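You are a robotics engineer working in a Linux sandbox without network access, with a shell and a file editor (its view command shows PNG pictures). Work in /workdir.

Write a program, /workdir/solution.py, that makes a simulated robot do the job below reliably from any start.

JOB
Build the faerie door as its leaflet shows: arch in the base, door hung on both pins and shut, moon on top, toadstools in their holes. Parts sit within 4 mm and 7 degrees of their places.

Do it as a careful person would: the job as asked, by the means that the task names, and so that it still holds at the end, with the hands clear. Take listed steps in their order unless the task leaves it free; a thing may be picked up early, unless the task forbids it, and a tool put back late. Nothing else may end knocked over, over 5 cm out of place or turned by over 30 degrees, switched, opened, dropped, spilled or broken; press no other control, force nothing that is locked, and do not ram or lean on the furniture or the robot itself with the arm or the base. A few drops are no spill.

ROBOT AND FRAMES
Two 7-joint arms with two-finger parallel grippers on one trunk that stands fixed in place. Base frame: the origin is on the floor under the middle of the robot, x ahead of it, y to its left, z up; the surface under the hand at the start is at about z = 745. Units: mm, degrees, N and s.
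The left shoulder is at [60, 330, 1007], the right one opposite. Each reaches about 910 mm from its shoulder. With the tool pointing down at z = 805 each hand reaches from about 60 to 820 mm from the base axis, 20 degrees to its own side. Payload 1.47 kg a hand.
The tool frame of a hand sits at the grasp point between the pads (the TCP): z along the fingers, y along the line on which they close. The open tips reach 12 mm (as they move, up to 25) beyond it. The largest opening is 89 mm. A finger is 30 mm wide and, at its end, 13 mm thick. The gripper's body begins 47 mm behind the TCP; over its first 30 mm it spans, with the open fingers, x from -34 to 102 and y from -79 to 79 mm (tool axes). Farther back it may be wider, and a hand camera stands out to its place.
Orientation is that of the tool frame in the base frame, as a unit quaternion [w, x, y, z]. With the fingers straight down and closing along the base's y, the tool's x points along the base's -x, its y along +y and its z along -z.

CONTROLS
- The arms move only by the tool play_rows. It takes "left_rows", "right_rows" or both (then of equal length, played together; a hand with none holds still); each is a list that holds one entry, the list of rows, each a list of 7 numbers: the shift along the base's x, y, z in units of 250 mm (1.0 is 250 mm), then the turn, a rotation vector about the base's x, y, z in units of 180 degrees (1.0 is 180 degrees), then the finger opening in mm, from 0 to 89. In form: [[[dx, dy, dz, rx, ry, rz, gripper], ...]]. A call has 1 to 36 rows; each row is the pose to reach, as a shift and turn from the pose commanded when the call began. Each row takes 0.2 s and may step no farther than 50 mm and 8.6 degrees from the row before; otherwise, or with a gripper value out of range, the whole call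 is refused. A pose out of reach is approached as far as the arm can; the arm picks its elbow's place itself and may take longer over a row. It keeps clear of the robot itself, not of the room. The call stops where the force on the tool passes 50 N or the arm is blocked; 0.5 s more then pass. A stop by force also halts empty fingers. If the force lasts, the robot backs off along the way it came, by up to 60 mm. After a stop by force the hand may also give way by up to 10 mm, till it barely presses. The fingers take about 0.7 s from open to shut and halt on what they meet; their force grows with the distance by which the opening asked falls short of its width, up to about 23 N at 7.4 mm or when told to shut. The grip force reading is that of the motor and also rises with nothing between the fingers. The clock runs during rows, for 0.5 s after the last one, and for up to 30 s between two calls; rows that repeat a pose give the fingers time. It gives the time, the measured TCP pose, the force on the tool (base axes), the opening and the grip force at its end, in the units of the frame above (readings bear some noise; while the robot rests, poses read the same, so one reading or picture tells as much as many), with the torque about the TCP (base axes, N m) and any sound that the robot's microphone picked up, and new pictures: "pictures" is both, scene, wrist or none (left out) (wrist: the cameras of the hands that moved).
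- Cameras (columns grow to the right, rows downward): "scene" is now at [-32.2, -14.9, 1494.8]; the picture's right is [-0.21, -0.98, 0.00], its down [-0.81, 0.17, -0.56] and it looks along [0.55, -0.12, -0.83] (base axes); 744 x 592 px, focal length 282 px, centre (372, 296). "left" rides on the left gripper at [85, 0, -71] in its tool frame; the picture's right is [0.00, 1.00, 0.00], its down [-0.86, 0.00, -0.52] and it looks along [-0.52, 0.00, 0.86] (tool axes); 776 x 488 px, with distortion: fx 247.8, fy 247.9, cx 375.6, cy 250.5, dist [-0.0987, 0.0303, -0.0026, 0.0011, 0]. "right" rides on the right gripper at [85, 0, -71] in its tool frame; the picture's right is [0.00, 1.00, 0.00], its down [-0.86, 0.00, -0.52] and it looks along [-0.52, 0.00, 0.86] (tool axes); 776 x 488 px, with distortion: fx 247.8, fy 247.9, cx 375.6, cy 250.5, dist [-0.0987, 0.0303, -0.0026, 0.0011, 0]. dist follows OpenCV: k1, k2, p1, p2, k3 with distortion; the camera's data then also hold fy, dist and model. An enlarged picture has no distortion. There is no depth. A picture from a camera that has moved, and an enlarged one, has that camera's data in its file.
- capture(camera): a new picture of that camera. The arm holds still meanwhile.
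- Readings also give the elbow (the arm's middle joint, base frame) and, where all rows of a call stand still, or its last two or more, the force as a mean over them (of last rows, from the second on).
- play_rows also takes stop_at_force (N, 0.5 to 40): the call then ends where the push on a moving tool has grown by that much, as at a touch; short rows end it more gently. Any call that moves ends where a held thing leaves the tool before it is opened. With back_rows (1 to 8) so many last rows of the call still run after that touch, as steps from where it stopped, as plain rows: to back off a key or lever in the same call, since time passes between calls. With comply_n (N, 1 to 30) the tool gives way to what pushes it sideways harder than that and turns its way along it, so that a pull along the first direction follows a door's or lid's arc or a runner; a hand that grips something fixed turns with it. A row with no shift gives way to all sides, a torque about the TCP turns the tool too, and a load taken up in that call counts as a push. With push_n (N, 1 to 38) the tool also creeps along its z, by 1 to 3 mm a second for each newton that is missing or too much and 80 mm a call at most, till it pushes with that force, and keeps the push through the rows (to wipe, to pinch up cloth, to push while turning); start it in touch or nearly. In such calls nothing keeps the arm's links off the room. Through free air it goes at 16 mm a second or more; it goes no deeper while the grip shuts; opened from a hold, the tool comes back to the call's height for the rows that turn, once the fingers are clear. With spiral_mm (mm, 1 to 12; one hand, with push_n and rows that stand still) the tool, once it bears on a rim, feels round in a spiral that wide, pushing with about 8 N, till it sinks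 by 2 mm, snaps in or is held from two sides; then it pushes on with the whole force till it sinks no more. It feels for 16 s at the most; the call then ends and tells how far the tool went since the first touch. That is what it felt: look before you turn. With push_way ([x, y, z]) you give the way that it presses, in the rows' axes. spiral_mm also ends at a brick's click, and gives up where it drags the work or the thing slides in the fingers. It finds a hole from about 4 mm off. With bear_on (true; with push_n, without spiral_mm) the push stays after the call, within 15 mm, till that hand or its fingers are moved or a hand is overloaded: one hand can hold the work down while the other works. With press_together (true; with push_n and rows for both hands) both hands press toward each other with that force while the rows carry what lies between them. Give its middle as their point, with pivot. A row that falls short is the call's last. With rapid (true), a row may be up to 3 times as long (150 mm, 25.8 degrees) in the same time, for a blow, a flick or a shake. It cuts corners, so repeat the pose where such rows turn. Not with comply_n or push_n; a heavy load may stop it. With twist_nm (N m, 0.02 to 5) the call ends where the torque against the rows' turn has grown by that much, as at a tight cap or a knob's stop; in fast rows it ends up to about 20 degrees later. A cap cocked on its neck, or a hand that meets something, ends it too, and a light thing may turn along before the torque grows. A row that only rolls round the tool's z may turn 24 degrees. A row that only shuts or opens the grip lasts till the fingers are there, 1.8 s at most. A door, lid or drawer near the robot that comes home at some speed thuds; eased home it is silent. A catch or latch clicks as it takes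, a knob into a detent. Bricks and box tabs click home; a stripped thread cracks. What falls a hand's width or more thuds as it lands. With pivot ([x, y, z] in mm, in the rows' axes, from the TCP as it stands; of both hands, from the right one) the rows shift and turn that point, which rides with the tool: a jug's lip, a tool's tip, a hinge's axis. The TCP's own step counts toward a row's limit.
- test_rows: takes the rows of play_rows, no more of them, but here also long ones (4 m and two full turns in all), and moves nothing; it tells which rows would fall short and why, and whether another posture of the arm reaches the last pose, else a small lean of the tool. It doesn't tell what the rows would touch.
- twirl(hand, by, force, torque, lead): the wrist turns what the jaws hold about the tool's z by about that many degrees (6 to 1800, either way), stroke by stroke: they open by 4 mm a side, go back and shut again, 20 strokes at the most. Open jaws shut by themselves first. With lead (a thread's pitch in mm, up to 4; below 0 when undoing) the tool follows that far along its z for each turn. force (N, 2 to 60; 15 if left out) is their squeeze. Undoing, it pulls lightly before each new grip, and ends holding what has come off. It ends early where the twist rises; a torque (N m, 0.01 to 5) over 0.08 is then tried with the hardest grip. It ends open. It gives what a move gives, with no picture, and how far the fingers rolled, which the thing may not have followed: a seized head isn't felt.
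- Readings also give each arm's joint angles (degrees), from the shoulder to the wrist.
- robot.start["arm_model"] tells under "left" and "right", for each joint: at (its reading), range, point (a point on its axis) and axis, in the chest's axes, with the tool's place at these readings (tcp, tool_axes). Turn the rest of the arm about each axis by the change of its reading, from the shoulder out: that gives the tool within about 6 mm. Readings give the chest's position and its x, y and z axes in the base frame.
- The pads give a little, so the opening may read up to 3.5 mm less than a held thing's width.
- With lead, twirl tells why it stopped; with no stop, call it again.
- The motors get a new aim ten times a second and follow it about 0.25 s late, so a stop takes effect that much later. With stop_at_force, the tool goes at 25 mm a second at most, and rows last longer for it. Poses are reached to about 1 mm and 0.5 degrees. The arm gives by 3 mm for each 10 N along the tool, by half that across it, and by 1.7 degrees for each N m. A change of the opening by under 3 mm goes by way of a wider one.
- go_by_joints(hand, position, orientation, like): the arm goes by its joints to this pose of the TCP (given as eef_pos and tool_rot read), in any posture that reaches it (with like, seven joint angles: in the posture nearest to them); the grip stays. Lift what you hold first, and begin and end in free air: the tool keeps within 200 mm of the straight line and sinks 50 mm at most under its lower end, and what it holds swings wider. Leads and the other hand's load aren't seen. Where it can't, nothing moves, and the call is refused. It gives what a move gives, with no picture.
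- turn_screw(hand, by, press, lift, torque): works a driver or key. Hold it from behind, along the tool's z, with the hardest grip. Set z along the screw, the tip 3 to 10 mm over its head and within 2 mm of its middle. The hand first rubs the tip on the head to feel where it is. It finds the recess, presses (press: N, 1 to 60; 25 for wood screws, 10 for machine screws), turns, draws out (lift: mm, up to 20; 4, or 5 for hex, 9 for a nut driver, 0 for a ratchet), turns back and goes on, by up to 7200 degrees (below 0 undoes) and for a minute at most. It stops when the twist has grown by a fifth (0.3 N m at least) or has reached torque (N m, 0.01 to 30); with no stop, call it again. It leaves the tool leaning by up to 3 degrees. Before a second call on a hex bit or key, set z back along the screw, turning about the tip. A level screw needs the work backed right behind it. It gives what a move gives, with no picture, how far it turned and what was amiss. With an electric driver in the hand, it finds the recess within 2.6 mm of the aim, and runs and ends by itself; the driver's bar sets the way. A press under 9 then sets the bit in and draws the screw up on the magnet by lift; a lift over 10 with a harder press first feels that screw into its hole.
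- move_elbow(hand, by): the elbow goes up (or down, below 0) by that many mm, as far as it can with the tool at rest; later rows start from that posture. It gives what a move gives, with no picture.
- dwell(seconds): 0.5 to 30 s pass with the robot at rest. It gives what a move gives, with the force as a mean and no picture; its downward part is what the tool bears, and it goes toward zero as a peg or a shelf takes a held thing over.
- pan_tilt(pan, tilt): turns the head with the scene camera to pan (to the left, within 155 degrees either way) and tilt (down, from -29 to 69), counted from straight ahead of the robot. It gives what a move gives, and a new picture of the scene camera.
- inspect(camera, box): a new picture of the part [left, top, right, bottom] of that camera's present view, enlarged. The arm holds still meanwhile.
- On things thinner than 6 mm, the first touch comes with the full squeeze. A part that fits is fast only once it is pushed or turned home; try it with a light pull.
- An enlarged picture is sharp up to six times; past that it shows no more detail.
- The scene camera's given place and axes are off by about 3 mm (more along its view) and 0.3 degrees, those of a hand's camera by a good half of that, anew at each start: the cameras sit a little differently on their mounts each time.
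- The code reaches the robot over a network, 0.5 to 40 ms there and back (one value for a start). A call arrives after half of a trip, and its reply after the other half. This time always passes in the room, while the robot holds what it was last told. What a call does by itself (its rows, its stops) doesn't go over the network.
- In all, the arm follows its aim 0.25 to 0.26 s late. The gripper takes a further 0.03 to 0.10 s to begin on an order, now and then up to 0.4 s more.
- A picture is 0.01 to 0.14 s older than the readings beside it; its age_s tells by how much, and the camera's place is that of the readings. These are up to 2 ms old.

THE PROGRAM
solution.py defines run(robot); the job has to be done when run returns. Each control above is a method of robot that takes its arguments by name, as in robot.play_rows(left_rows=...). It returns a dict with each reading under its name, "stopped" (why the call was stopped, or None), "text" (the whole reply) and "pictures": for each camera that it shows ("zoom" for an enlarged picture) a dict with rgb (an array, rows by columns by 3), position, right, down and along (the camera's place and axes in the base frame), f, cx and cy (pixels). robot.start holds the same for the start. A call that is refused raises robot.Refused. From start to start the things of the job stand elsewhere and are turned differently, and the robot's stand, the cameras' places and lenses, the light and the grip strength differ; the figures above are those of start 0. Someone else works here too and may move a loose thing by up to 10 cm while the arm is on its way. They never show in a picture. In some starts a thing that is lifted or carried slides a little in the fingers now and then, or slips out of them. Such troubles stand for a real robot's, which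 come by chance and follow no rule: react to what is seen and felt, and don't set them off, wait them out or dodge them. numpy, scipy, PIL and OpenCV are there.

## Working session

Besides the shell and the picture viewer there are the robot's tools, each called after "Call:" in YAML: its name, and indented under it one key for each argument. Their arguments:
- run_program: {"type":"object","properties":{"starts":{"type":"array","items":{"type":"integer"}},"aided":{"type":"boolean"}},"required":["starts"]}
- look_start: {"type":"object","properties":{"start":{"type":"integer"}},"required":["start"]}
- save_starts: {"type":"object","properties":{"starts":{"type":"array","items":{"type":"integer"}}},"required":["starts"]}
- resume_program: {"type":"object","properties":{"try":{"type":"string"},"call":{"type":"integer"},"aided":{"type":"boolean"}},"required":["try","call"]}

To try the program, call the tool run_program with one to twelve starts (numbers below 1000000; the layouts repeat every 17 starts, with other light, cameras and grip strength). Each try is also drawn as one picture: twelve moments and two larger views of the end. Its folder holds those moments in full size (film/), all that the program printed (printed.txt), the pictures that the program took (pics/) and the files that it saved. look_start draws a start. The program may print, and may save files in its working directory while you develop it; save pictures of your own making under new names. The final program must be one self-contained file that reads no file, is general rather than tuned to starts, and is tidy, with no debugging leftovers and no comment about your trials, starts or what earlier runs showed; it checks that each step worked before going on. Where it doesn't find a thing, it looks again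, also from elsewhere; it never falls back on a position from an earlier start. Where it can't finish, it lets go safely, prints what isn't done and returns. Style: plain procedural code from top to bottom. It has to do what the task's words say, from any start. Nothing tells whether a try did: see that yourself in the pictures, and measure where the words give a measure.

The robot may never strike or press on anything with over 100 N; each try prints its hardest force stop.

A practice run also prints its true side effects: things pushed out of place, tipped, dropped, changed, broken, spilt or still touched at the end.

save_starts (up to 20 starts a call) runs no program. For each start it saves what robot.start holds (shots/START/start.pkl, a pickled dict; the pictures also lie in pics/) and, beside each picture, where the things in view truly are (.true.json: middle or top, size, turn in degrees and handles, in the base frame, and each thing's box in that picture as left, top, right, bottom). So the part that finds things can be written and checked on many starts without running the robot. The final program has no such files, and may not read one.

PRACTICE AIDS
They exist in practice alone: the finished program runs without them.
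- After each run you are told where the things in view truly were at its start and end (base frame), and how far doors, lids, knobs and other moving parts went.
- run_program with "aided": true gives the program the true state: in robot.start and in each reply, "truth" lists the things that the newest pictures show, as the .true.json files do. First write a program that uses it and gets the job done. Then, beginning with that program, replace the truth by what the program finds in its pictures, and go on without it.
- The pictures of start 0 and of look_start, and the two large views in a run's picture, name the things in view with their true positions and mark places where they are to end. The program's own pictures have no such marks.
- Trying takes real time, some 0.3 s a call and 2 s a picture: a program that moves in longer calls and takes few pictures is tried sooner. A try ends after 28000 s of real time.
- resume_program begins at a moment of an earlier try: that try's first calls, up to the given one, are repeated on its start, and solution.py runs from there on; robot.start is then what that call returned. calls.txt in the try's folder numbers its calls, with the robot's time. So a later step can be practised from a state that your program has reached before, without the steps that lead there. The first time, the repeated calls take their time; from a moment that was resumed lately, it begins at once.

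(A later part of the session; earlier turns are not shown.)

Call:
run_program:
  starts: [242,248,249,250,251,252,253,254,255,256,257,258]

```text
start 242: the program ran to its end; ended at 531 s after 236 calls; force stops 0; side effects: none; picture: runs/064_start242/film.png
truly, at the start (base frame, mm): mossy base middle [560.0, -50.0, 768.0], turned -9.0 degrees; stone arch middle [531.0, 184.0, 835.0], turned -90.0 degrees; teal faerie door middle [423.0, 192.0, 810.0], turned -90.0 degrees; gold moon topper middle [463.0, 115.0, 772.0], turned -39.0 degrees; red toadstool middle [462.0, -212.0, 783.0], turned -55.0 degrees; purple toadstool middle [292.0, -29.0, 774.0], turned -140.0 degrees; faerie door project board middle [468.0, 54.0, 755.0], turned -90.0 degrees; door leaflet middle [762.0, 295.0, 878.0], turned -92.0 degrees; folded green t-shirt middle [457.0, 505.0, 776.0], turned -89.0 degrees; purple t-shirt middle [481.0, -438.0, 783.0]; folded green t-shirt middle [467.0, 509.0, 755.0], turned -91.0 degrees
truly, at the end (base frame, mm): mossy base middle [560.0, -50.0, 768.0], turned -9.0 degrees; stone arch middle [563.0, -25.0, 848.0], turned -9.0 degrees; teal faerie door middle [554.0, -34.0, 842.0], turned -8.0 degrees; gold moon topper middle [565.0, -19.0, 938.0], turned -9.0 degrees; red toadstool middle [624.0, -86.0, 805.0], turned -53.0 degrees; purple toadstool middle [483.0, -68.0, 796.0], turned -139.0 degrees; folded green t-shirt middle [457.0, 505.0, 776.0], turned -89.0 degrees; purple t-shirt middle [481.0, -438.0, 783.0]; folded green t-shirt middle [467.0, 509.0, 755.0], turned -91.0 degrees; laundry tray middle [477.0, -430.0, 772.0], turned -90.0 degrees
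The faerie door is built.
calls 236 pics 98 clock 531.3 real 497

start 248: the program ran to its end; ended at 1021 s after 441 calls; force stops 0; side effects: none; picture: runs/064_start248/film.png
truly, at the start (base frame, mm): mossy base middle [571.0, -259.0, 768.0], turned -26.0 degrees; stone arch middle [531.0, 40.0, 835.0], turned -90.0 degrees; teal faerie door middle [422.0, 48.0, 810.0], turned -90.0 degrees; gold moon topper middle [442.0, -49.0, 772.0], turned 76.0 degrees; red toadstool middle [307.0, -134.0, 783.0], turned -164.0 degrees; purple toadstool middle [391.0, -312.0, 783.0], turned -21.0 degrees; purple t-shirt middle [481.0, -588.0, 783.0]; faerie door project board middle [467.0, -90.0, 755.0], turned -90.0 degrees; laundry tray middle [477.0, -580.0, 772.0], turned -90.0 degrees; folded green t-shirt middle [457.0, 355.0, 776.0], turned -89.0 degrees; folded green t-shirt middle [467.0, 359.0, 755.0], turned -91.0 degrees
truly, at the end (base frame, mm): mossy base middle [571.0, -259.0, 768.0], turned -26.0 degrees; stone arch middle [582.0, -236.0, 848.0], turned -25.0 degrees; teal faerie door middle [570.0, -243.0, 842.0], turned -25.0 degrees; gold moon topper middle [585.0, -230.0, 938.0], turned 156.0 degrees; red toadstool middle [621.0, -313.0, 805.0], turned -162.0 degrees; purple toadstool middle [493.0, -253.0, 796.0], turned -22.0 degrees; folded green t-shirt middle [457.0, 355.0, 776.0], turned -89.0 degrees; folded green t-shirt middle [467.0, 359.0, 755.0], turned -91.0 degrees; half moon middle [422.0, 553.0, 751.0], turned -65.0 degrees; sign letter a middle [337.0, 547.0, 751.0], turned -70.0 degrees
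arch: the arch left the fingers
moon: the moon left the fingers
moon: the moon left the fingers
moon: the moon left the fingers
The faerie door is built.
calls 441 pics 176 clock 1020.7 real 846

start 249: the program ran to its end; ended at 606 s after 300 calls; force stops 0; side effects: none; picture: runs/064_start249/film.png
truly, at the start (base frame, mm): mossy base middle [480.0, -65.0, 768.0], turned -134.0 degrees; stone arch middle [484.0, 213.0, 835.0], turned -92.0 degrees; teal faerie door middle [376.0, 225.0, 810.0], turned -92.0 degrees; gold moon topper middle [307.0, 163.0, 772.0], turned -128.0 degrees; red toadstool middle [322.0, -233.0, 783.0], turned 139.0 degrees; purple toadstool middle [408.0, 138.0, 783.0], turned 166.0 degrees; faerie door project board middle [416.0, 85.0, 755.0], turned -92.0 degrees; purple t-shirt middle [431.0, -438.0, 783.0]; laundry tray middle [427.0, -430.0, 772.0], turned -90.0 degrees; door leaflet middle [731.0, 200.0, 878.0], turned -89.0 degrees
truly, at the end (base frame, mm): mossy base middle [480.0, -65.0, 768.0], turned -134.0 degrees; stone arch middle [498.0, -82.0, 848.0], turned -134.0 degrees; teal faerie door middle [496.0, -69.0, 842.0], turned -134.0 degrees; gold moon topper middle [502.0, -87.0, 938.0], turned -133.0 degrees; red toadstool middle [413.0, -96.0, 805.0], turned 138.0 degrees; purple toadstool middle [510.0, 8.0, 796.0], turned 170.0 degrees; purple t-shirt middle [431.0, -438.0, 783.0]; folded green t-shirt middle [407.0, 505.0, 776.0], turned -89.0 degrees; laundry tray middle [427.0, -430.0, 772.0], turned -90.0 degrees; folded green t-shirt middle [417.0, 510.0, 755.0], turned -91.0 degrees
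door: the door left the fingers
The faerie door is built.
calls 300 pics 136 clock 606.1 real 589

start 250: the program ran to its end; ended at 505 s after 221 calls; force stops 0; side effects: none; picture: runs/064_start250/film.png
truly, at the start (base frame, mm): mossy base middle [506.0, -314.0, 768.0], turned -147.0 degrees; stone arch middle [594.0, 11.0, 835.0], turned -97.0 degrees; teal faerie door middle [487.0, 33.0, 810.0], turned -97.0 degrees; gold moon topper middle [496.0, -68.0, 772.0], turned -113.0 degrees; red toadstool middle [346.0, -216.0, 783.0], turned 123.0 degrees; purple toadstool middle [378.0, -92.0, 783.0], turned 131.0 degrees; purple t-shirt middle [531.0, -588.0, 783.0]; laundry tray middle [527.0, -580.0, 772.0], turned -90.0 degrees; faerie door project board middle [514.0, -110.0, 755.0], turned -97.0 degrees
truly, at the end (base frame, mm): mossy base middle [506.0, -314.0, 768.0], turned -147.0 degrees; stone arch middle [520.0, -335.0, 848.0], turned -147.0 degrees; teal faerie door middle [520.0, -322.0, 842.0], turned -147.0 degrees; gold moon topper middle [523.0, -341.0, 938.0], turned -147.0 degrees; red toadstool middle [435.0, -329.0, 805.0], turned 122.0 degrees; purple toadstool middle [553.0, -250.0, 796.0], turned 129.0 degrees; folded green t-shirt middle [507.0, 356.0, 776.0], turned -89.0 degrees; folded green t-shirt middle [517.0, 360.0, 755.0], turned -91.0 degrees; sign letter a middle [387.0, 547.0, 751.0], turned -70.0 degrees
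The faerie door is built.
calls 221 pics 96 clock 505.2 real 476

start 251: the program ran to its end; ended at 545 s after 239 calls; force stops 0; side effects: none; picture: runs/064_start251/film.png
truly, at the start (base frame, mm): mossy base middle [481.0, -158.0, 768.0], turned 161.0 degrees; stone arch middle [513.0, 103.0, 835.0], turned -94.0 degrees; teal faerie door middle [405.0, 119.0, 810.0], turned -94.0 degrees; gold moon topper middle [620.0, 96.0, 763.0], turned -90.0 degrees; red toadstool middle [305.0, -9.0, 792.0], turned -121.0 degrees; purple toadstool middle [365.0, -344.0, 774.0], turned -115.0 degrees; faerie door project board middle [440.0, -22.0, 755.0], turned -94.0 degrees; folded green t-shirt middle [457.0, 405.0, 776.0], turned -89.0 degrees; door leaflet middle [770.0, 159.0, 878.0], turned -97.0 degrees; folded green t-shirt middle [467.0, 410.0, 755.0], turned -91.0 degrees; purple t-shirt middle [481.0, -538.0, 783.0]
truly, at the end (base frame, mm): mossy base middle [481.0, -158.0, 768.0], turned 161.0 degrees; stone arch middle [473.0, -182.0, 848.0], turned 161.0 degrees; teal faerie door middle [484.0, -174.0, 842.0], turned 161.0 degrees; gold moon topper middle [471.0, -188.0, 938.0], turned 161.0 degrees; red toadstool middle [426.0, -111.0, 805.0], turned -120.0 degrees; purple toadstool middle [560.0, -154.0, 796.0], turned -122.0 degrees; folded green t-shirt middle [457.0, 405.0, 776.0], turned -89.0 degrees; folded green t-shirt middle [467.0, 410.0, 755.0], turned -91.0 degrees
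The faerie door is built.
calls 239 pics 99 clock 544.4 real 511

start 252: the program ran to its end; ended at 567 s after 244 calls; force stops 0; side effects: none; picture: runs/064_start252/film.png
truly, at the start (base frame, mm): mossy base middle [544.0, -176.0, 768.0], turned -7.0 degrees; stone arch middle [480.0, 90.0, 835.0], turned -90.0 degrees; teal faerie door middle [372.0, 98.0, 810.0], turned -90.0 degrees; gold moon topper middle [251.0, -76.0, 763.0], turned 58.0 degrees; red toadstool middle [503.0, -50.0, 792.0], turned -34.0 degrees; purple toadstool middle [390.0, 16.0, 783.0], turned 121.0 degrees; faerie door project board middle [417.0, -40.0, 755.0], turned -90.0 degrees; purple t-shirt middle [431.0, -538.0, 783.0]; laundry tray middle [427.0, -530.0, 772.0], turned -90.0 degrees
truly, at the end (base frame, mm): mossy base middle [544.0, -176.0, 768.0], turned -7.0 degrees; stone arch middle [548.0, -151.0, 848.0], turned -7.0 degrees; teal faerie door middle [539.0, -160.0, 842.0], turned -6.0 degrees; gold moon topper middle [548.0, -144.0, 938.0], turned -7.0 degrees; red toadstool middle [609.0, -210.0, 805.0], turned -32.0 degrees; purple toadstool middle [469.0, -196.0, 796.0], turned 123.0 degrees; folded green t-shirt middle [407.0, 405.0, 776.0], turned -89.0 degrees; folded green t-shirt middle [417.0, 410.0, 755.0], turned -91.0 degrees; purple t-shirt middle [431.0, -538.0, 783.0]
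The faerie door is built.
calls 244 pics 96 clock 566.8 real 537

start 253: the program ran to its end; ended at 565 s after 243 calls; force stops 0; side effects: none; picture: runs/064_start253/film.png
truly, at the start (base frame, mm): mossy base middle [489.0, -66.0, 768.0], turned -154.0 degrees; stone arch middle [488.0, 109.0, 835.0], turned -91.0 degrees; teal faerie door middle [380.0, 118.0, 810.0], turned -91.0 degrees; gold moon topper middle [262.0, 51.0, 763.0], turned 141.0 degrees; red toadstool middle [604.0, 148.0, 762.0], turned 98.0 degrees; purple toadstool middle [234.0, -173.0, 774.0], turned -16.0 degrees; faerie door project board middle [422.0, -20.0, 755.0], turned -91.0 degrees; door leaflet middle [738.0, 209.0, 878.0], turned -89.0 degrees; folded green t-shirt middle [407.0, 455.0, 776.0], turned -89.0 degrees; folded green t-shirt middle [417.0, 460.0, 755.0], turned -91.0 degrees
truly, at the end (base frame, mm): mossy base middle [489.0, -66.0, 768.0], turned -154.0 degrees; stone arch middle [500.0, -89.0, 848.0], turned -154.0 degrees; teal faerie door middle [502.0, -76.0, 842.0], turned -153.0 degrees; gold moon topper middle [502.0, -94.0, 938.0], turned -154.0 degrees; red toadstool middle [416.0, -72.0, 805.0], turned 91.0 degrees; purple toadstool middle [543.0, -8.0, 796.0], turned -17.0 degrees; folded green t-shirt middle [407.0, 455.0, 776.0], turned -89.0 degrees; folded green t-shirt middle [417.0, 460.0, 755.0], turned -91.0 degrees; purple t-shirt middle [431.0, -488.0, 783.0]; laundry tray middle [427.0, -480.0, 772.0], turned -90.0 degrees
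The faerie door is built.
calls 243 pics 96 clock 564.8 real 504

start 254: the program ran to its end; ended at 668 s after 283 calls; force stops 0; side effects: none; picture: runs/064_start254/film.png
truly, at the start (base frame, mm): mossy base middle [511.0, -66.0, 768.0], turned -172.0 degrees; stone arch middle [478.0, 102.0, 835.0], turned -90.0 degrees; teal faerie door middle [370.0, 111.0, 810.0], turned -90.0 degrees; gold moon topper middle [345.0, -332.0, 763.0], turned -19.0 degrees; red toadstool middle [302.0, -32.0, 792.0], turned 170.0 degrees; purple toadstool middle [236.0, -282.0, 774.0], turned 96.0 degrees; folded green t-shirt middle [407.0, 405.0, 776.0], turned -89.0 degrees; folded green t-shirt middle [417.0, 410.0, 755.0], turned -91.0 degrees; faerie door project board middle [414.0, -27.0, 755.0], turned -90.0 degrees; door leaflet middle [745.0, 173.0, 878.0], turned -90.0 degrees; purple t-shirt middle [431.0, -538.0, 783.0]
truly, at the end (base frame, mm): mossy base middle [511.0, -66.0, 768.0], turned -172.0 degrees; stone arch middle [513.0, -90.0, 848.0], turned -172.0 degrees; teal faerie door middle [520.0, -79.0, 842.0], turned -171.0 degrees; gold moon topper middle [515.0, -97.0, 938.0], turned 8.0 degrees; red toadstool middle [439.0, -49.0, 805.0], turned 169.0 degrees; purple toadstool middle [579.0, -26.0, 796.0], turned 116.0 degrees; folded green t-shirt middle [407.0, 405.0, 776.0], turned -89.0 degrees; folded green t-shirt middle [417.0, 410.0, 755.0], turned -91.0 degrees; purple t-shirt middle [431.0, -538.0, 783.0]
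purple: the purple is not where it was
purple: go_by_joints was refused: it found no way there; nothing moved
The faerie door is built.
calls 283 pics 120 clock 668.0 real 586

start 255: the program ran to its end; ended at 619 s after 235 calls; force stops 0; side effects: none; picture: runs/064_start255/film.png
truly, at the start (base frame, mm): mossy base middle [449.0, -344.0, 768.0], turned -12.0 degrees; stone arch middle [502.0, -11.0, 835.0], turned -98.0 degrees; teal faerie door middle [396.0, 12.0, 810.0], turned -98.0 degrees; gold moon topper middle [492.0, -106.0, 772.0], turned -176.0 degrees; red toadstool middle [359.0, -208.0, 792.0], turned 141.0 degrees; purple toadstool middle [344.0, -21.0, 783.0], turned -62.0 degrees; faerie door project board middle [420.0, -131.0, 755.0], turned -98.0 degrees; door leaflet middle [715.0, 87.0, 878.0], turned -90.0 degrees; purple t-shirt middle [431.0, -588.0, 783.0]; laundry tray middle [427.0, -580.0, 772.0], turned -90.0 degrees; folded green t-shirt middle [407.0, 355.0, 776.0], turned -89.0 degrees; folded green t-shirt middle [417.0, 359.0, 755.0], turned -91.0 degrees
truly, at the end (base frame, mm): mossy base middle [449.0, -344.0, 768.0], turned -12.0 degrees; stone arch middle [454.0, -320.0, 848.0], turned -11.0 degrees; teal faerie door middle [444.0, -329.0, 842.0], turned -11.0 degrees; gold moon topper middle [455.0, -313.0, 938.0], turned 169.0 degrees; red toadstool middle [510.0, -384.0, 805.0], turned 141.0 degrees; purple toadstool middle [371.0, -357.0, 796.0], turned -69.0 degrees; folded green t-shirt middle [407.0, 355.0, 776.0], turned -89.0 degrees; folded green t-shirt middle [417.0, 359.0, 755.0], turned -91.0 degrees; half moon middle [372.0, 553.0, 751.0], turned -65.0 degrees
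The faerie door is built.
calls 235 pics 100 clock 618.9 real 574

start 256: the program ran to its end; ended at 849 s after 353 calls; force stops 0; side effects: none; picture: runs/064_start256/film.png
truly, at the start (base frame, mm): mossy base middle [437.0, -92.0, 768.0], turned -81.0 degrees; stone arch middle [490.0, 109.0, 835.0], turned -90.0 degrees; teal faerie door middle [382.0, 118.0, 810.0], turned -90.0 degrees; gold moon topper middle [247.0, -91.0, 763.0], turned 95.0 degrees; red toadstool middle [327.0, 129.0, 792.0], turned -171.0 degrees; purple toadstool middle [435.0, -266.0, 774.0], turned -134.0 degrees; faerie door project board middle [426.0, -20.0, 755.0], turned -90.0 degrees; purple t-shirt middle [431.0, -488.0, 783.0]; laundry tray middle [427.0, -480.0, 772.0], turned -90.0 degrees
truly, at the end (base frame, mm): mossy base middle [437.0, -94.0, 768.0], turned -81.0 degrees; stone arch middle [462.0, -91.0, 848.0], turned -81.0 degrees; teal faerie door middle [451.0, -85.0, 842.0], turned -80.0 degrees; gold moon topper middle [469.0, -90.0, 938.0], turned 99.0 degrees; red toadstool middle [421.0, -166.0, 805.0], turned -84.0 degrees; purple toadstool middle [398.0, -26.0, 796.0], turned -83.0 degrees; folded green t-shirt middle [407.0, 455.0, 776.0], turned -89.0 degrees; folded green t-shirt middle [417.0, 460.0, 755.0], turned -91.0 degrees; purple t-shirt middle [431.0, -488.0, 783.0]; laundry tray middle [427.0, -480.0, 772.0], turned -90.0 degrees
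red: the red left the fingers
purple: the purple is not where it was
The faerie door is built.
calls 353 pics 142 clock 849.2 real 722

start 257: the program ran to its end; ended at 515 s after 242 calls; force stops 0; side effects: none; picture: runs/064_start257/film.png
truly, at the start (base frame, mm): mossy base middle [494.0, -282.0, 768.0], turned -96.0 degrees; stone arch middle [539.0, -56.0, 835.0], turned -96.0 degrees; teal faerie door middle [432.0, -36.0, 810.0], turned -96.0 degrees; gold moon topper middle [594.0, -32.0, 772.0], turned 75.0 degrees; red toadstool middle [315.0, -289.0, 792.0], turned 171.0 degrees; purple toadstool middle [614.0, -151.0, 774.0], turned -153.0 degrees; purple t-shirt middle [481.0, -638.0, 783.0]; laundry tray middle [477.0, -630.0, 772.0], turned -90.0 degrees; faerie door project board middle [461.0, -178.0, 755.0], turned -96.0 degrees; door leaflet middle [786.0, 27.0, 878.0], turned -93.0 degrees; folded green t-shirt middle [457.0, 305.0, 776.0], turned -89.0 degrees
truly, at the end (base frame, mm): mossy base middle [494.0, -282.0, 768.0], turned -96.0 degrees; stone arch middle [519.0, -285.0, 848.0], turned -97.0 degrees; teal faerie door middle [509.0, -276.0, 842.0], turned -96.0 degrees; gold moon topper middle [525.0, -286.0, 938.0], turned 83.0 degrees; red toadstool middle [460.0, -347.0, 805.0], turned 177.0 degrees; purple toadstool middle [473.0, -206.0, 796.0], turned -151.0 degrees; folded green t-shirt middle [457.0, 305.0, 776.0], turned -89.0 degrees; folded green t-shirt middle [467.0, 310.0, 755.0], turned -91.0 degrees; half moon middle [422.0, 503.0, 751.0], turned -65.0 degrees; sign letter a middle [337.0, 497.0, 751.0], turned -70.0 degrees
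The faerie door is built.
calls 242 pics 104 clock 515.0 real 495

start 258: the program ran to its end; ended at 502 s after 223 calls; force stops 0; side effects: none; picture: runs/064_start258/film.png
truly, at the start (base frame, mm): mossy base middle [504.0, -144.0, 768.0], turned 127.0 degrees; stone arch middle [486.0, 98.0, 835.0], turned -90.0 degrees; teal faerie door middle [378.0, 105.0, 810.0], turned -90.0 degrees; gold moon topper middle [235.0, -71.0, 763.0], turned 49.0 degrees; red toadstool middle [326.0, -48.0, 792.0], turned 18.0 degrees; purple toadstool middle [311.0, 36.0, 783.0], turned 171.0 degrees; faerie door project board middle [424.0, -32.0, 755.0], turned -90.0 degrees; door leaflet middle [737.0, 160.0, 878.0], turned -90.0 degrees; folded green t-shirt middle [407.0, 405.0, 776.0], turned -89.0 degrees; folded green t-shirt middle [417.0, 410.0, 755.0], turned -91.0 degrees; purple t-shirt middle [431.0, -538.0, 783.0]; laundry tray middle [427.0, -530.0, 772.0], turned -90.0 degrees
truly, at the end (base frame, mm): mossy base middle [504.0, -144.0, 768.0], turned 127.0 degrees; stone arch middle [484.0, -159.0, 848.0], turned 127.0 degrees; teal faerie door middle [497.0, -159.0, 842.0], turned 127.0 degrees; gold moon topper middle [478.0, -162.0, 938.0], turned 127.0 degrees; red toadstool middle [485.0, -73.0, 805.0], turned 16.0 degrees; purple toadstool middle [571.0, -186.0, 796.0], turned 173.0 degrees; folded green t-shirt middle [407.0, 405.0, 776.0], turned -89.0 degrees; folded green t-shirt middle [417.0, 410.0, 755.0], turned -91.0 degrees; purple t-shirt middle [431.0, -538.0, 783.0]
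The faerie door is built.
calls 223 pics 96 clock 501.8 real 482
```

```bash
cd /workdir; cat dev/judge.py; python3 dev/judge.py <<'E'
242 560 -50 -9 563 -25 848 -9 554 -34 842 -8 565 -19 938 -9 624 -86 805 483 -68 796
248 571 -259 -26 582 -236 848 -25 570 -243 842 -25 585 -230 938 156 621 -313 805 493 -253 796
249 480 -65 -134 498 -82 848 -134 496 -69 842 -134 502 -87 938 -133 413 -96 805 510 8 796
250 506 -314 -147 520 -335 848 -147 520 -322 842 -147 523 -341 938 -147 435 -329 805 553 -250 796
251 481 -158 161 473 -182 848 161 484 -174 842 161 471 -188 938 161 426 -111 805 560 -154 796
252 544 -176 -7 548 -151 848 -7 539 -160 842 -6 548 -144 938 -7 609 -210 805 469 -196 796
253 489 -66 -154 500 -89 848 -154 502 -76 842 -153 502 -94 938 -154 416 -72 805 543 -8 796
254 511 -66 -172 513 -90 848 -172 520 -79 842 -171 515 -97 938 8 439 -49 805 579 -26 796
255 449 -344 -12 454 -320 848 -11 444 -329 842 -11 455 -313 938 169 510 -384 805 371 -357 796
256 437 -94 -81 462 -91 848 -81 451 -85 842 -80 469 -90 938 99 421 -166 805 398 -26 796
257 494 -282 -96 519 -285 848 -97 509 -276 842 -96 525 -286 938 83 460 -347 805 473 -206 796
258 504 -144 127 484 -159 848 127 497 -159 842 127 478 -162 938 127 485 -73 805 571 -186 796
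E
grep -n 'refused' -B14 -A12 runs/064_start254/log.txt | cut -c1-200 | head -60
```

```text
"""each input line: start, base x y yaw, arch x y z yaw, door x y z yaw, moon x y z yaw, red x y z, purple x y z"""
import sys,numpy as np
P=dict(arch=(0,25.7,848),door=(-7.9,14.65,842),moon=(0,32,938),red=(68,-26,805),purple=(-73.9,-28,796))
for l in sys.stdin:
    v=[float(w) for w in l.split()]
    if not v: continue
    s,bx,by,a=v[:4];v=v[4:];c,si=np.cos(np.radians(a)),np.sin(np.radians(a));out=[];ok=True
    for n,(x,y,z) in P.items():
        p,v=v[:3],v[3:];d=np.linalg.norm(np.array(p)-(bx+c*x-si*y,by+si*x+c*y,z));t=0
        if n in('arch','door','moon'):
            m=180 if n=='moon' else 360;t=(v[0]-a+m/2)%m-m/2;v=v[1:]
        out.append(f'{n} {d:.1f}mm {t:+.0f}d');ok&=d<4 and abs(t)<7
    print(int(s),'OK ' if ok else 'BAD',' | '.join(out))
242 OK  arch 1.1mm +0d | door 0.6mm +1d | moon 0.6mm +0d | red 1.0mm +0d | purple 1.9mm +0d
248 OK  arch 0.3mm +1d | door 0.7mm +1d | moon 0.2mm +2d | red 0.9mm +0d | purple 1.4mm +0d
249 OK  arch 1.0mm +0d | door 0.5mm +0d | moon 1.0mm +1d | red 1.1mm +0d | purple 1.3mm +0d
250 OK  arch 0.6mm +0d | door 0.6mm +0d | moon 0.5mm +0d | red 0.3mm +0d | purple 0.4mm +0d
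251 OK  arch 0.5mm +0d | door 0.5mm +0d | moon 0.5mm +0d | red 0.9mm +0d | purple 1.6mm +0d
252 OK  arch 1.0mm +0d | door 1.2mm +1d | moon 0.3mm +0d | red 0.7mm +0d | purple 2.1mm +0d
253 OK  arch 0.3mm +0d | door 0.6mm +1d | moon 1.3mm +0d | red 0.7mm +0d | purple 0.5mm +0d
254 OK  arch 2.1mm +0d | door 1.0mm +1d | moon 0.8mm +0d | red 1.3mm +0d | purple 2.4mm +0d
255 OK  arch 1.2mm +1d | door 1.0mm +1d | moon 0.7mm +1d | red 0.4mm +0d | purple 1.0mm +0d
256 OK  arch 1.1mm +0d | door 1.3mm +1d | moon 1.1mm +0d | red 1.2mm +0d | purple 0.6mm +0d
257 OK  arch 0.6mm -1d | door 0.5mm +0d | moon 1.1mm -1d | red 1.0mm +0d | purple 1.0mm +0d
258 OK  arch 0.7mm +0d | door 0.1mm +0d | moon 1.3mm +0d | red 1.6mm +0d | purple 0.2mm +0d
348-210  433s    measure purple [#92,#93] <234.2,-282.3,841.2 yaw139.4 z(0.036,0.021,-1.00)> sure 0.53 moved [2.8 1.6] 
349-210  433s   locate -> True
350-210  444s     route <235.9,-281.2,825.4 yaw-85.7 z(0.003,-0.002,-1.00)> <579.0,-26.1,859.9 yaw-81.7 z(0.000,-0.000,-1.00)> 35 3.9s
351-210  445s    plan_move purple -> [left,grasp(0, 0, 0)c0<0.0,0.0,56.0 yaw90.0 z(0.000,0.000,-1.00)>,goal(base<-73.9,-28.0,13.0 yaw0.0 z(0.000,0.000,1.00)>)] (11.1s)
352-210  445s   next_move purple -> [purple,left,grasp(0, 0, 0)c0<0.0,0.0,56.0 yaw90.0 z(0.000,0.000,-1.00)>,goal(base<-73.9,-28.0,13.0 yaw0.0 z(0.000,0.000,1.00)>)] (11.2s)
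353-210  445s   take left purple grasp(0, 0, 0)c0<0.0,0.0,56.0 yaw90.0 z(0.000,0.000,-1.00)> 
354-211  451s    play r 11 <252.1,-254.9,1088.3 yaw59.8 z(-0.131,-0.222,-0.97)> e [-0.1  0.6 -0.6] 0.2 F [ 0.2  0.3 -0.7] w 88.6 q [ 31 -42   0 131  -7 104 -30]   
355-214  455s    HEARD heard: thud
356-214  455s    play l 24 <235.7,-281.1,847.7 yaw-85.7 z(0.003,-0.002,-1.00)> e [ 0.   1.6 -0. ] 0.2 F [-0.3 -0.1 -0.4] w 50.0 q [ 59  40  20  82 -15  60  -3]   
357-215  456s    measure purple [#94] <236.2,-281.3,744.4 yaw-175.7 z(-0.003,0.002,1.00)> sure 0.00 moved [0.2 0. ] 
358-215  456s    !! take the purple is not where it was
359-215  456s   recover 
360-216  458s    play l 15 <221.8,-231.4,1097.7 yaw-85.5 z(0.001,-0.001,-1.00)> e [ 0.9 -1.3 -0.1] 0.3 F [0.6 0.6 0.1] w 50.0 q [ 59  26  23  63 -10  93  -6]   
361-216  458s   locate purple 
362:217  459s    !! locate go_by_joints was refused: it found no way there; nothing moved
363-217  459s   recover 
364-217  459s   locate purple 
365-220  463s    play r 19 <259.3,-282.8,918.1 yaw-0.0 z(-0.259,0.000,-0.97)> e [ 0.1 -0.2  0.6] 0.2 F [0.8 0.5 0.1] w 88.6 q [ 18 -40  -7 157  -1  77  14]   
366-222  466s    play r 20 <236.6,-226.3,907.7 yaw90.0 z(-0.000,-0.500,-0.87)> e [0.2 0.2 0.4] 0.3 F [ 0.4 -0.5  0.1] w 88.6 q [ 46 -31   5 156 -17  79 -33]   
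367-223  467s    measure purple [#95,#96] <239.3,-280.4,751.6 yaw-176.2 z(-0.054,0.009,1.00)> sure 0.00 moved [7.9 3. ] 
368-223  467s    measure purple [#95,#96] <225.1,-279.0,847.1 yaw-175.7 z(0.227,-0.012,-0.97)> sure 0.00 moved [11.8 13. ] 
369-223  470s    search purple -> [<270.2,-344.5,728.4 yaw68.5 z(0.445,0.023,0.90)>,0.24] (2.3s)
370-223  470s    survey 
371-224  471s     play r 12 <236.8,-211.1,1094.1 yaw89.7 z(0.000,-0.501,-0.87)> e [-0.9 -0.4 -0.4] 0.2 F [-0.2 -0.6  0.4] w 88.6 q [ 46 -34   7 127 -16 110 -41]   
372-225  475s     play r 30 <433.9,125.1,1011.0 yaw60.0 z(0.000,0.000,-1.00)> e [ 0.2  0.5 -0.8] 0.2 F [-0.4  0.7  0.4] w 88.6 q [43 23 10 80 -4 78 -7]   
373-227  478s     play r 24 <499.1,-198.3,992.8 yaw-30.0 z(-0.224,0.129,-0.97)> e [ 0.4 -0.1  1. ] 0.3 F [ 0.   0.7 -1.2] w 88.6 q [ 21   6 -10 104  11  81  38]   
374-230  483s     play r 38 <327.2,24.3,992.8 yaw150.0 z(0.224,-0.129,-0.97)> e [ 0.1 -0.1 -0.4] 0.2 F [0.3 0.4 0.6] w 88.6 q [ 45  -6  14 121 -15  66 -85]   
```

```bash
cd /workdir; awk '$1>=200 && $1<=250' runs/064_start254/log.txt | grep -v ' play \|sure 0\.[012]' | cut -c1-180; grep -n 'HEARD' runs/064_*/log.txt | cut -c1-120; grep -i 'someone\|moved by' -r runs/064_start254/*.txt | head
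```

```text
200  413s     hold red #87 [0.54, 0.65] shift [-2.3  0.1  0.3] turn [ 0.  -1.7  0. ] [0.58, 0.58, 0.55, 0.58] 
200  413s    lower -> True
200  413s    let_go right 
202  416s   locate red 
206  425s    measure base [#90,#91] <509.9,-64.5,753.9 yaw-171.7 z(-0.000,0.000,1.00)> sure 0.82 moved [0.6 0.2] 
206  425s    measure base [#90,#91] <509.9,-64.5,753.9 yaw-171.7 z(-0.000,0.000,1.00)> sure 0.82 moved [0.6 0.2] 
206  426s    measure red [#90,#91] <438.5,-48.3,765.7 yaw8.5 z(0.001,-0.001,1.00)> sure 0.86 moved [2.4 1.8] 
206  426s    measure red [#90,#91] <439.3,-47.1,891.9 yaw8.5 z(-0.010,-0.020,-1.00)> sure 0.51 moved [4.4 3. ] 
206  426s   locate -> True
206  426s  fit_part -> True
206  426s  fit_part purple 
206  426s   locate purple 
210  433s    measure purple [#92,#93] <236.0,-281.3,744.4 yaw139.3 z(-0.003,0.002,1.00)> sure 0.74 moved [2.1 1.4] 
210  433s    measure purple [#92,#93] <234.2,-282.3,841.2 yaw139.4 z(0.036,0.021,-1.00)> sure 0.53 moved [2.8 1.6] 
210  433s   locate -> True
210  444s     route <235.9,-281.2,825.4 yaw-85.7 z(0.003,-0.002,-1.00)> <579.0,-26.1,859.9 yaw-81.7 z(0.000,-0.000,-1.00)> 35 3.9s
210  445s    plan_move purple -> [left,grasp(0, 0, 0)c0<0.0,0.0,56.0 yaw90.0 z(0.000,0.000,-1.00)>,goal(base<-73.9,-28.0,13.0 yaw0.0 z(0.000,0.000,1.00)>)] (11.1s)
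210  445s   next_move purple -> [purple,left,grasp(0, 0, 0)c0<0.0,0.0,56.0 yaw90.0 z(0.000,0.000,-1.00)>,goal(base<-73.9,-28.0,13.0 yaw0.0 z(0.000,0.000,1.00)>)] (11.2s)
210  445s   take left purple grasp(0, 0, 0)c0<0.0,0.0,56.0 yaw90.0 z(0.000,0.000,-1.00)> 
214  455s    HEARD heard: thud
215  456s    !! take the purple is not where it was
215  456s   recover 
216  458s   locate purple 
217  459s    !! locate go_by_joints was refused: it found no way there; nothing moved
217  459s   recover 
217  459s   locate purple 
223  470s    search purple -> [<270.2,-344.5,728.4 yaw68.5 z(0.445,0.023,0.90)>,0.24] (2.3s)
223  470s    survey 
235  490s     measure base [#97,#98,#99] <509.9,-64.6,753.9 yaw-171.8 z(-0.000,0.000,1.00)> sure 0.55 moved [0.1 0.1] 
235  490s     measure board [#97,#98,#99] <414.2,-27.2,745.0 yaw-90.2 z(0.000,-0.000,1.00)> sure 0.33 moved [0.8 0. ] 
235  490s     align base [ 0.2  0.2 -1.2] [0.04, -0.02, 0.23] 0.65
235  490s     search_flat leaflet -> [None,0] (0.2s)
235  490s     measure door [#97,#98,#99,#100] <513.5,-84.7,784.9 yaw-171.1 z(-0.015,-0.013,1.00)> sure 0.54 moved [1.  0.3] 
235  491s     measure red [#97,#98,#99,#100] <438.3,-48.6,766.2 yaw8.4 z(0.011,-0.001,1.00)> sure 0.72 moved [0.7 0.6] 
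235  497s     search purple -> [<267.1,-318.0,749.5 yaw25.9 z(0.575,-0.782,0.24)>,0.47] (5.8s)
235  497s     measure moon [#97,#98,#99,#100] <515.2,-97.4,920.8 yaw-172.8 z(-0.010,-0.001,1.00)> sure 0.57 moved [2.4 1.2] 
235  497s     measure arch [#97,#98,#99,#100] <513.7,-95.9,767.9 yaw-172.2 z(0.008,-0.012,1.00)> sure 0.62 moved [1.2 0.7] 
242  510s    measure purple [#101,#102] <265.8,-318.8,751.9 yaw27.9 z(0.597,-0.770,0.23)> sure 0.69 moved [2.9 1.7] 
242  510s    measure purple [#101,#102] <324.3,-393.8,771.6 yaw32.0 z(-0.617,0.772,-0.15)> sure 0.31 moved [2.  5.8] 
242  510s   locate -> True
246  517s    search_flat tray -> [<427.1,-527.4,745.0 yaw-89.8 z(0.000,-0.000,1.00)>,0.31] (0.3s)
246  518s    plan_move purple -> None (0.6s)
246  519s    plan_move purple -> None (0.7s)
246  522s     route <300.3,-356.1,805.5 yaw117.2 z(-0.438,0.241,-0.87)> <566.5,-15.1,859.6 yaw138.2 z(0.571,-0.511,-0.64)> 68 1.6s
246  522s    plan_move purple -> [right,grasp(0, 50, 180)c4<0.0,-17.0,55.7 yaw-90.0 z(0.000,0.766,-0.64)>,goal(base<-73.9,-28.0,13.0 yaw40.0 z(0.000,0.000,1.00)>)] (3.1s)
246  522s   next_move purple -> [purple,right,grasp(0, 50, 180)c4<0.0,-17.0,55.7 yaw-90.0 z(0.000,0.766,-0.64)>,goal(base<-73.9,-28.0,13.0 yaw40.0 z(0.000,0.000,1.00)>)] (11.7s)
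246  522s   take right purple grasp(0, 50, 180)c4<0.0,-17.0,55.7 yaw-90.0 z(0.000,0.766,-0.64)> 
248  526s    measure purple [#105] <265.5,-317.9,751.9 yaw-146.0 z(0.592,-0.773,0.23)> sure 0.62 moved [1.  0.3] 
runs/064_start248/log.txt:242:174  391s    HEARD heard: thud
runs/064_start254/log.txt:355:214  455s    HEARD heard: thud
runs/064_start256/log.txt:369:233  517s    HEARD heard: thud
```

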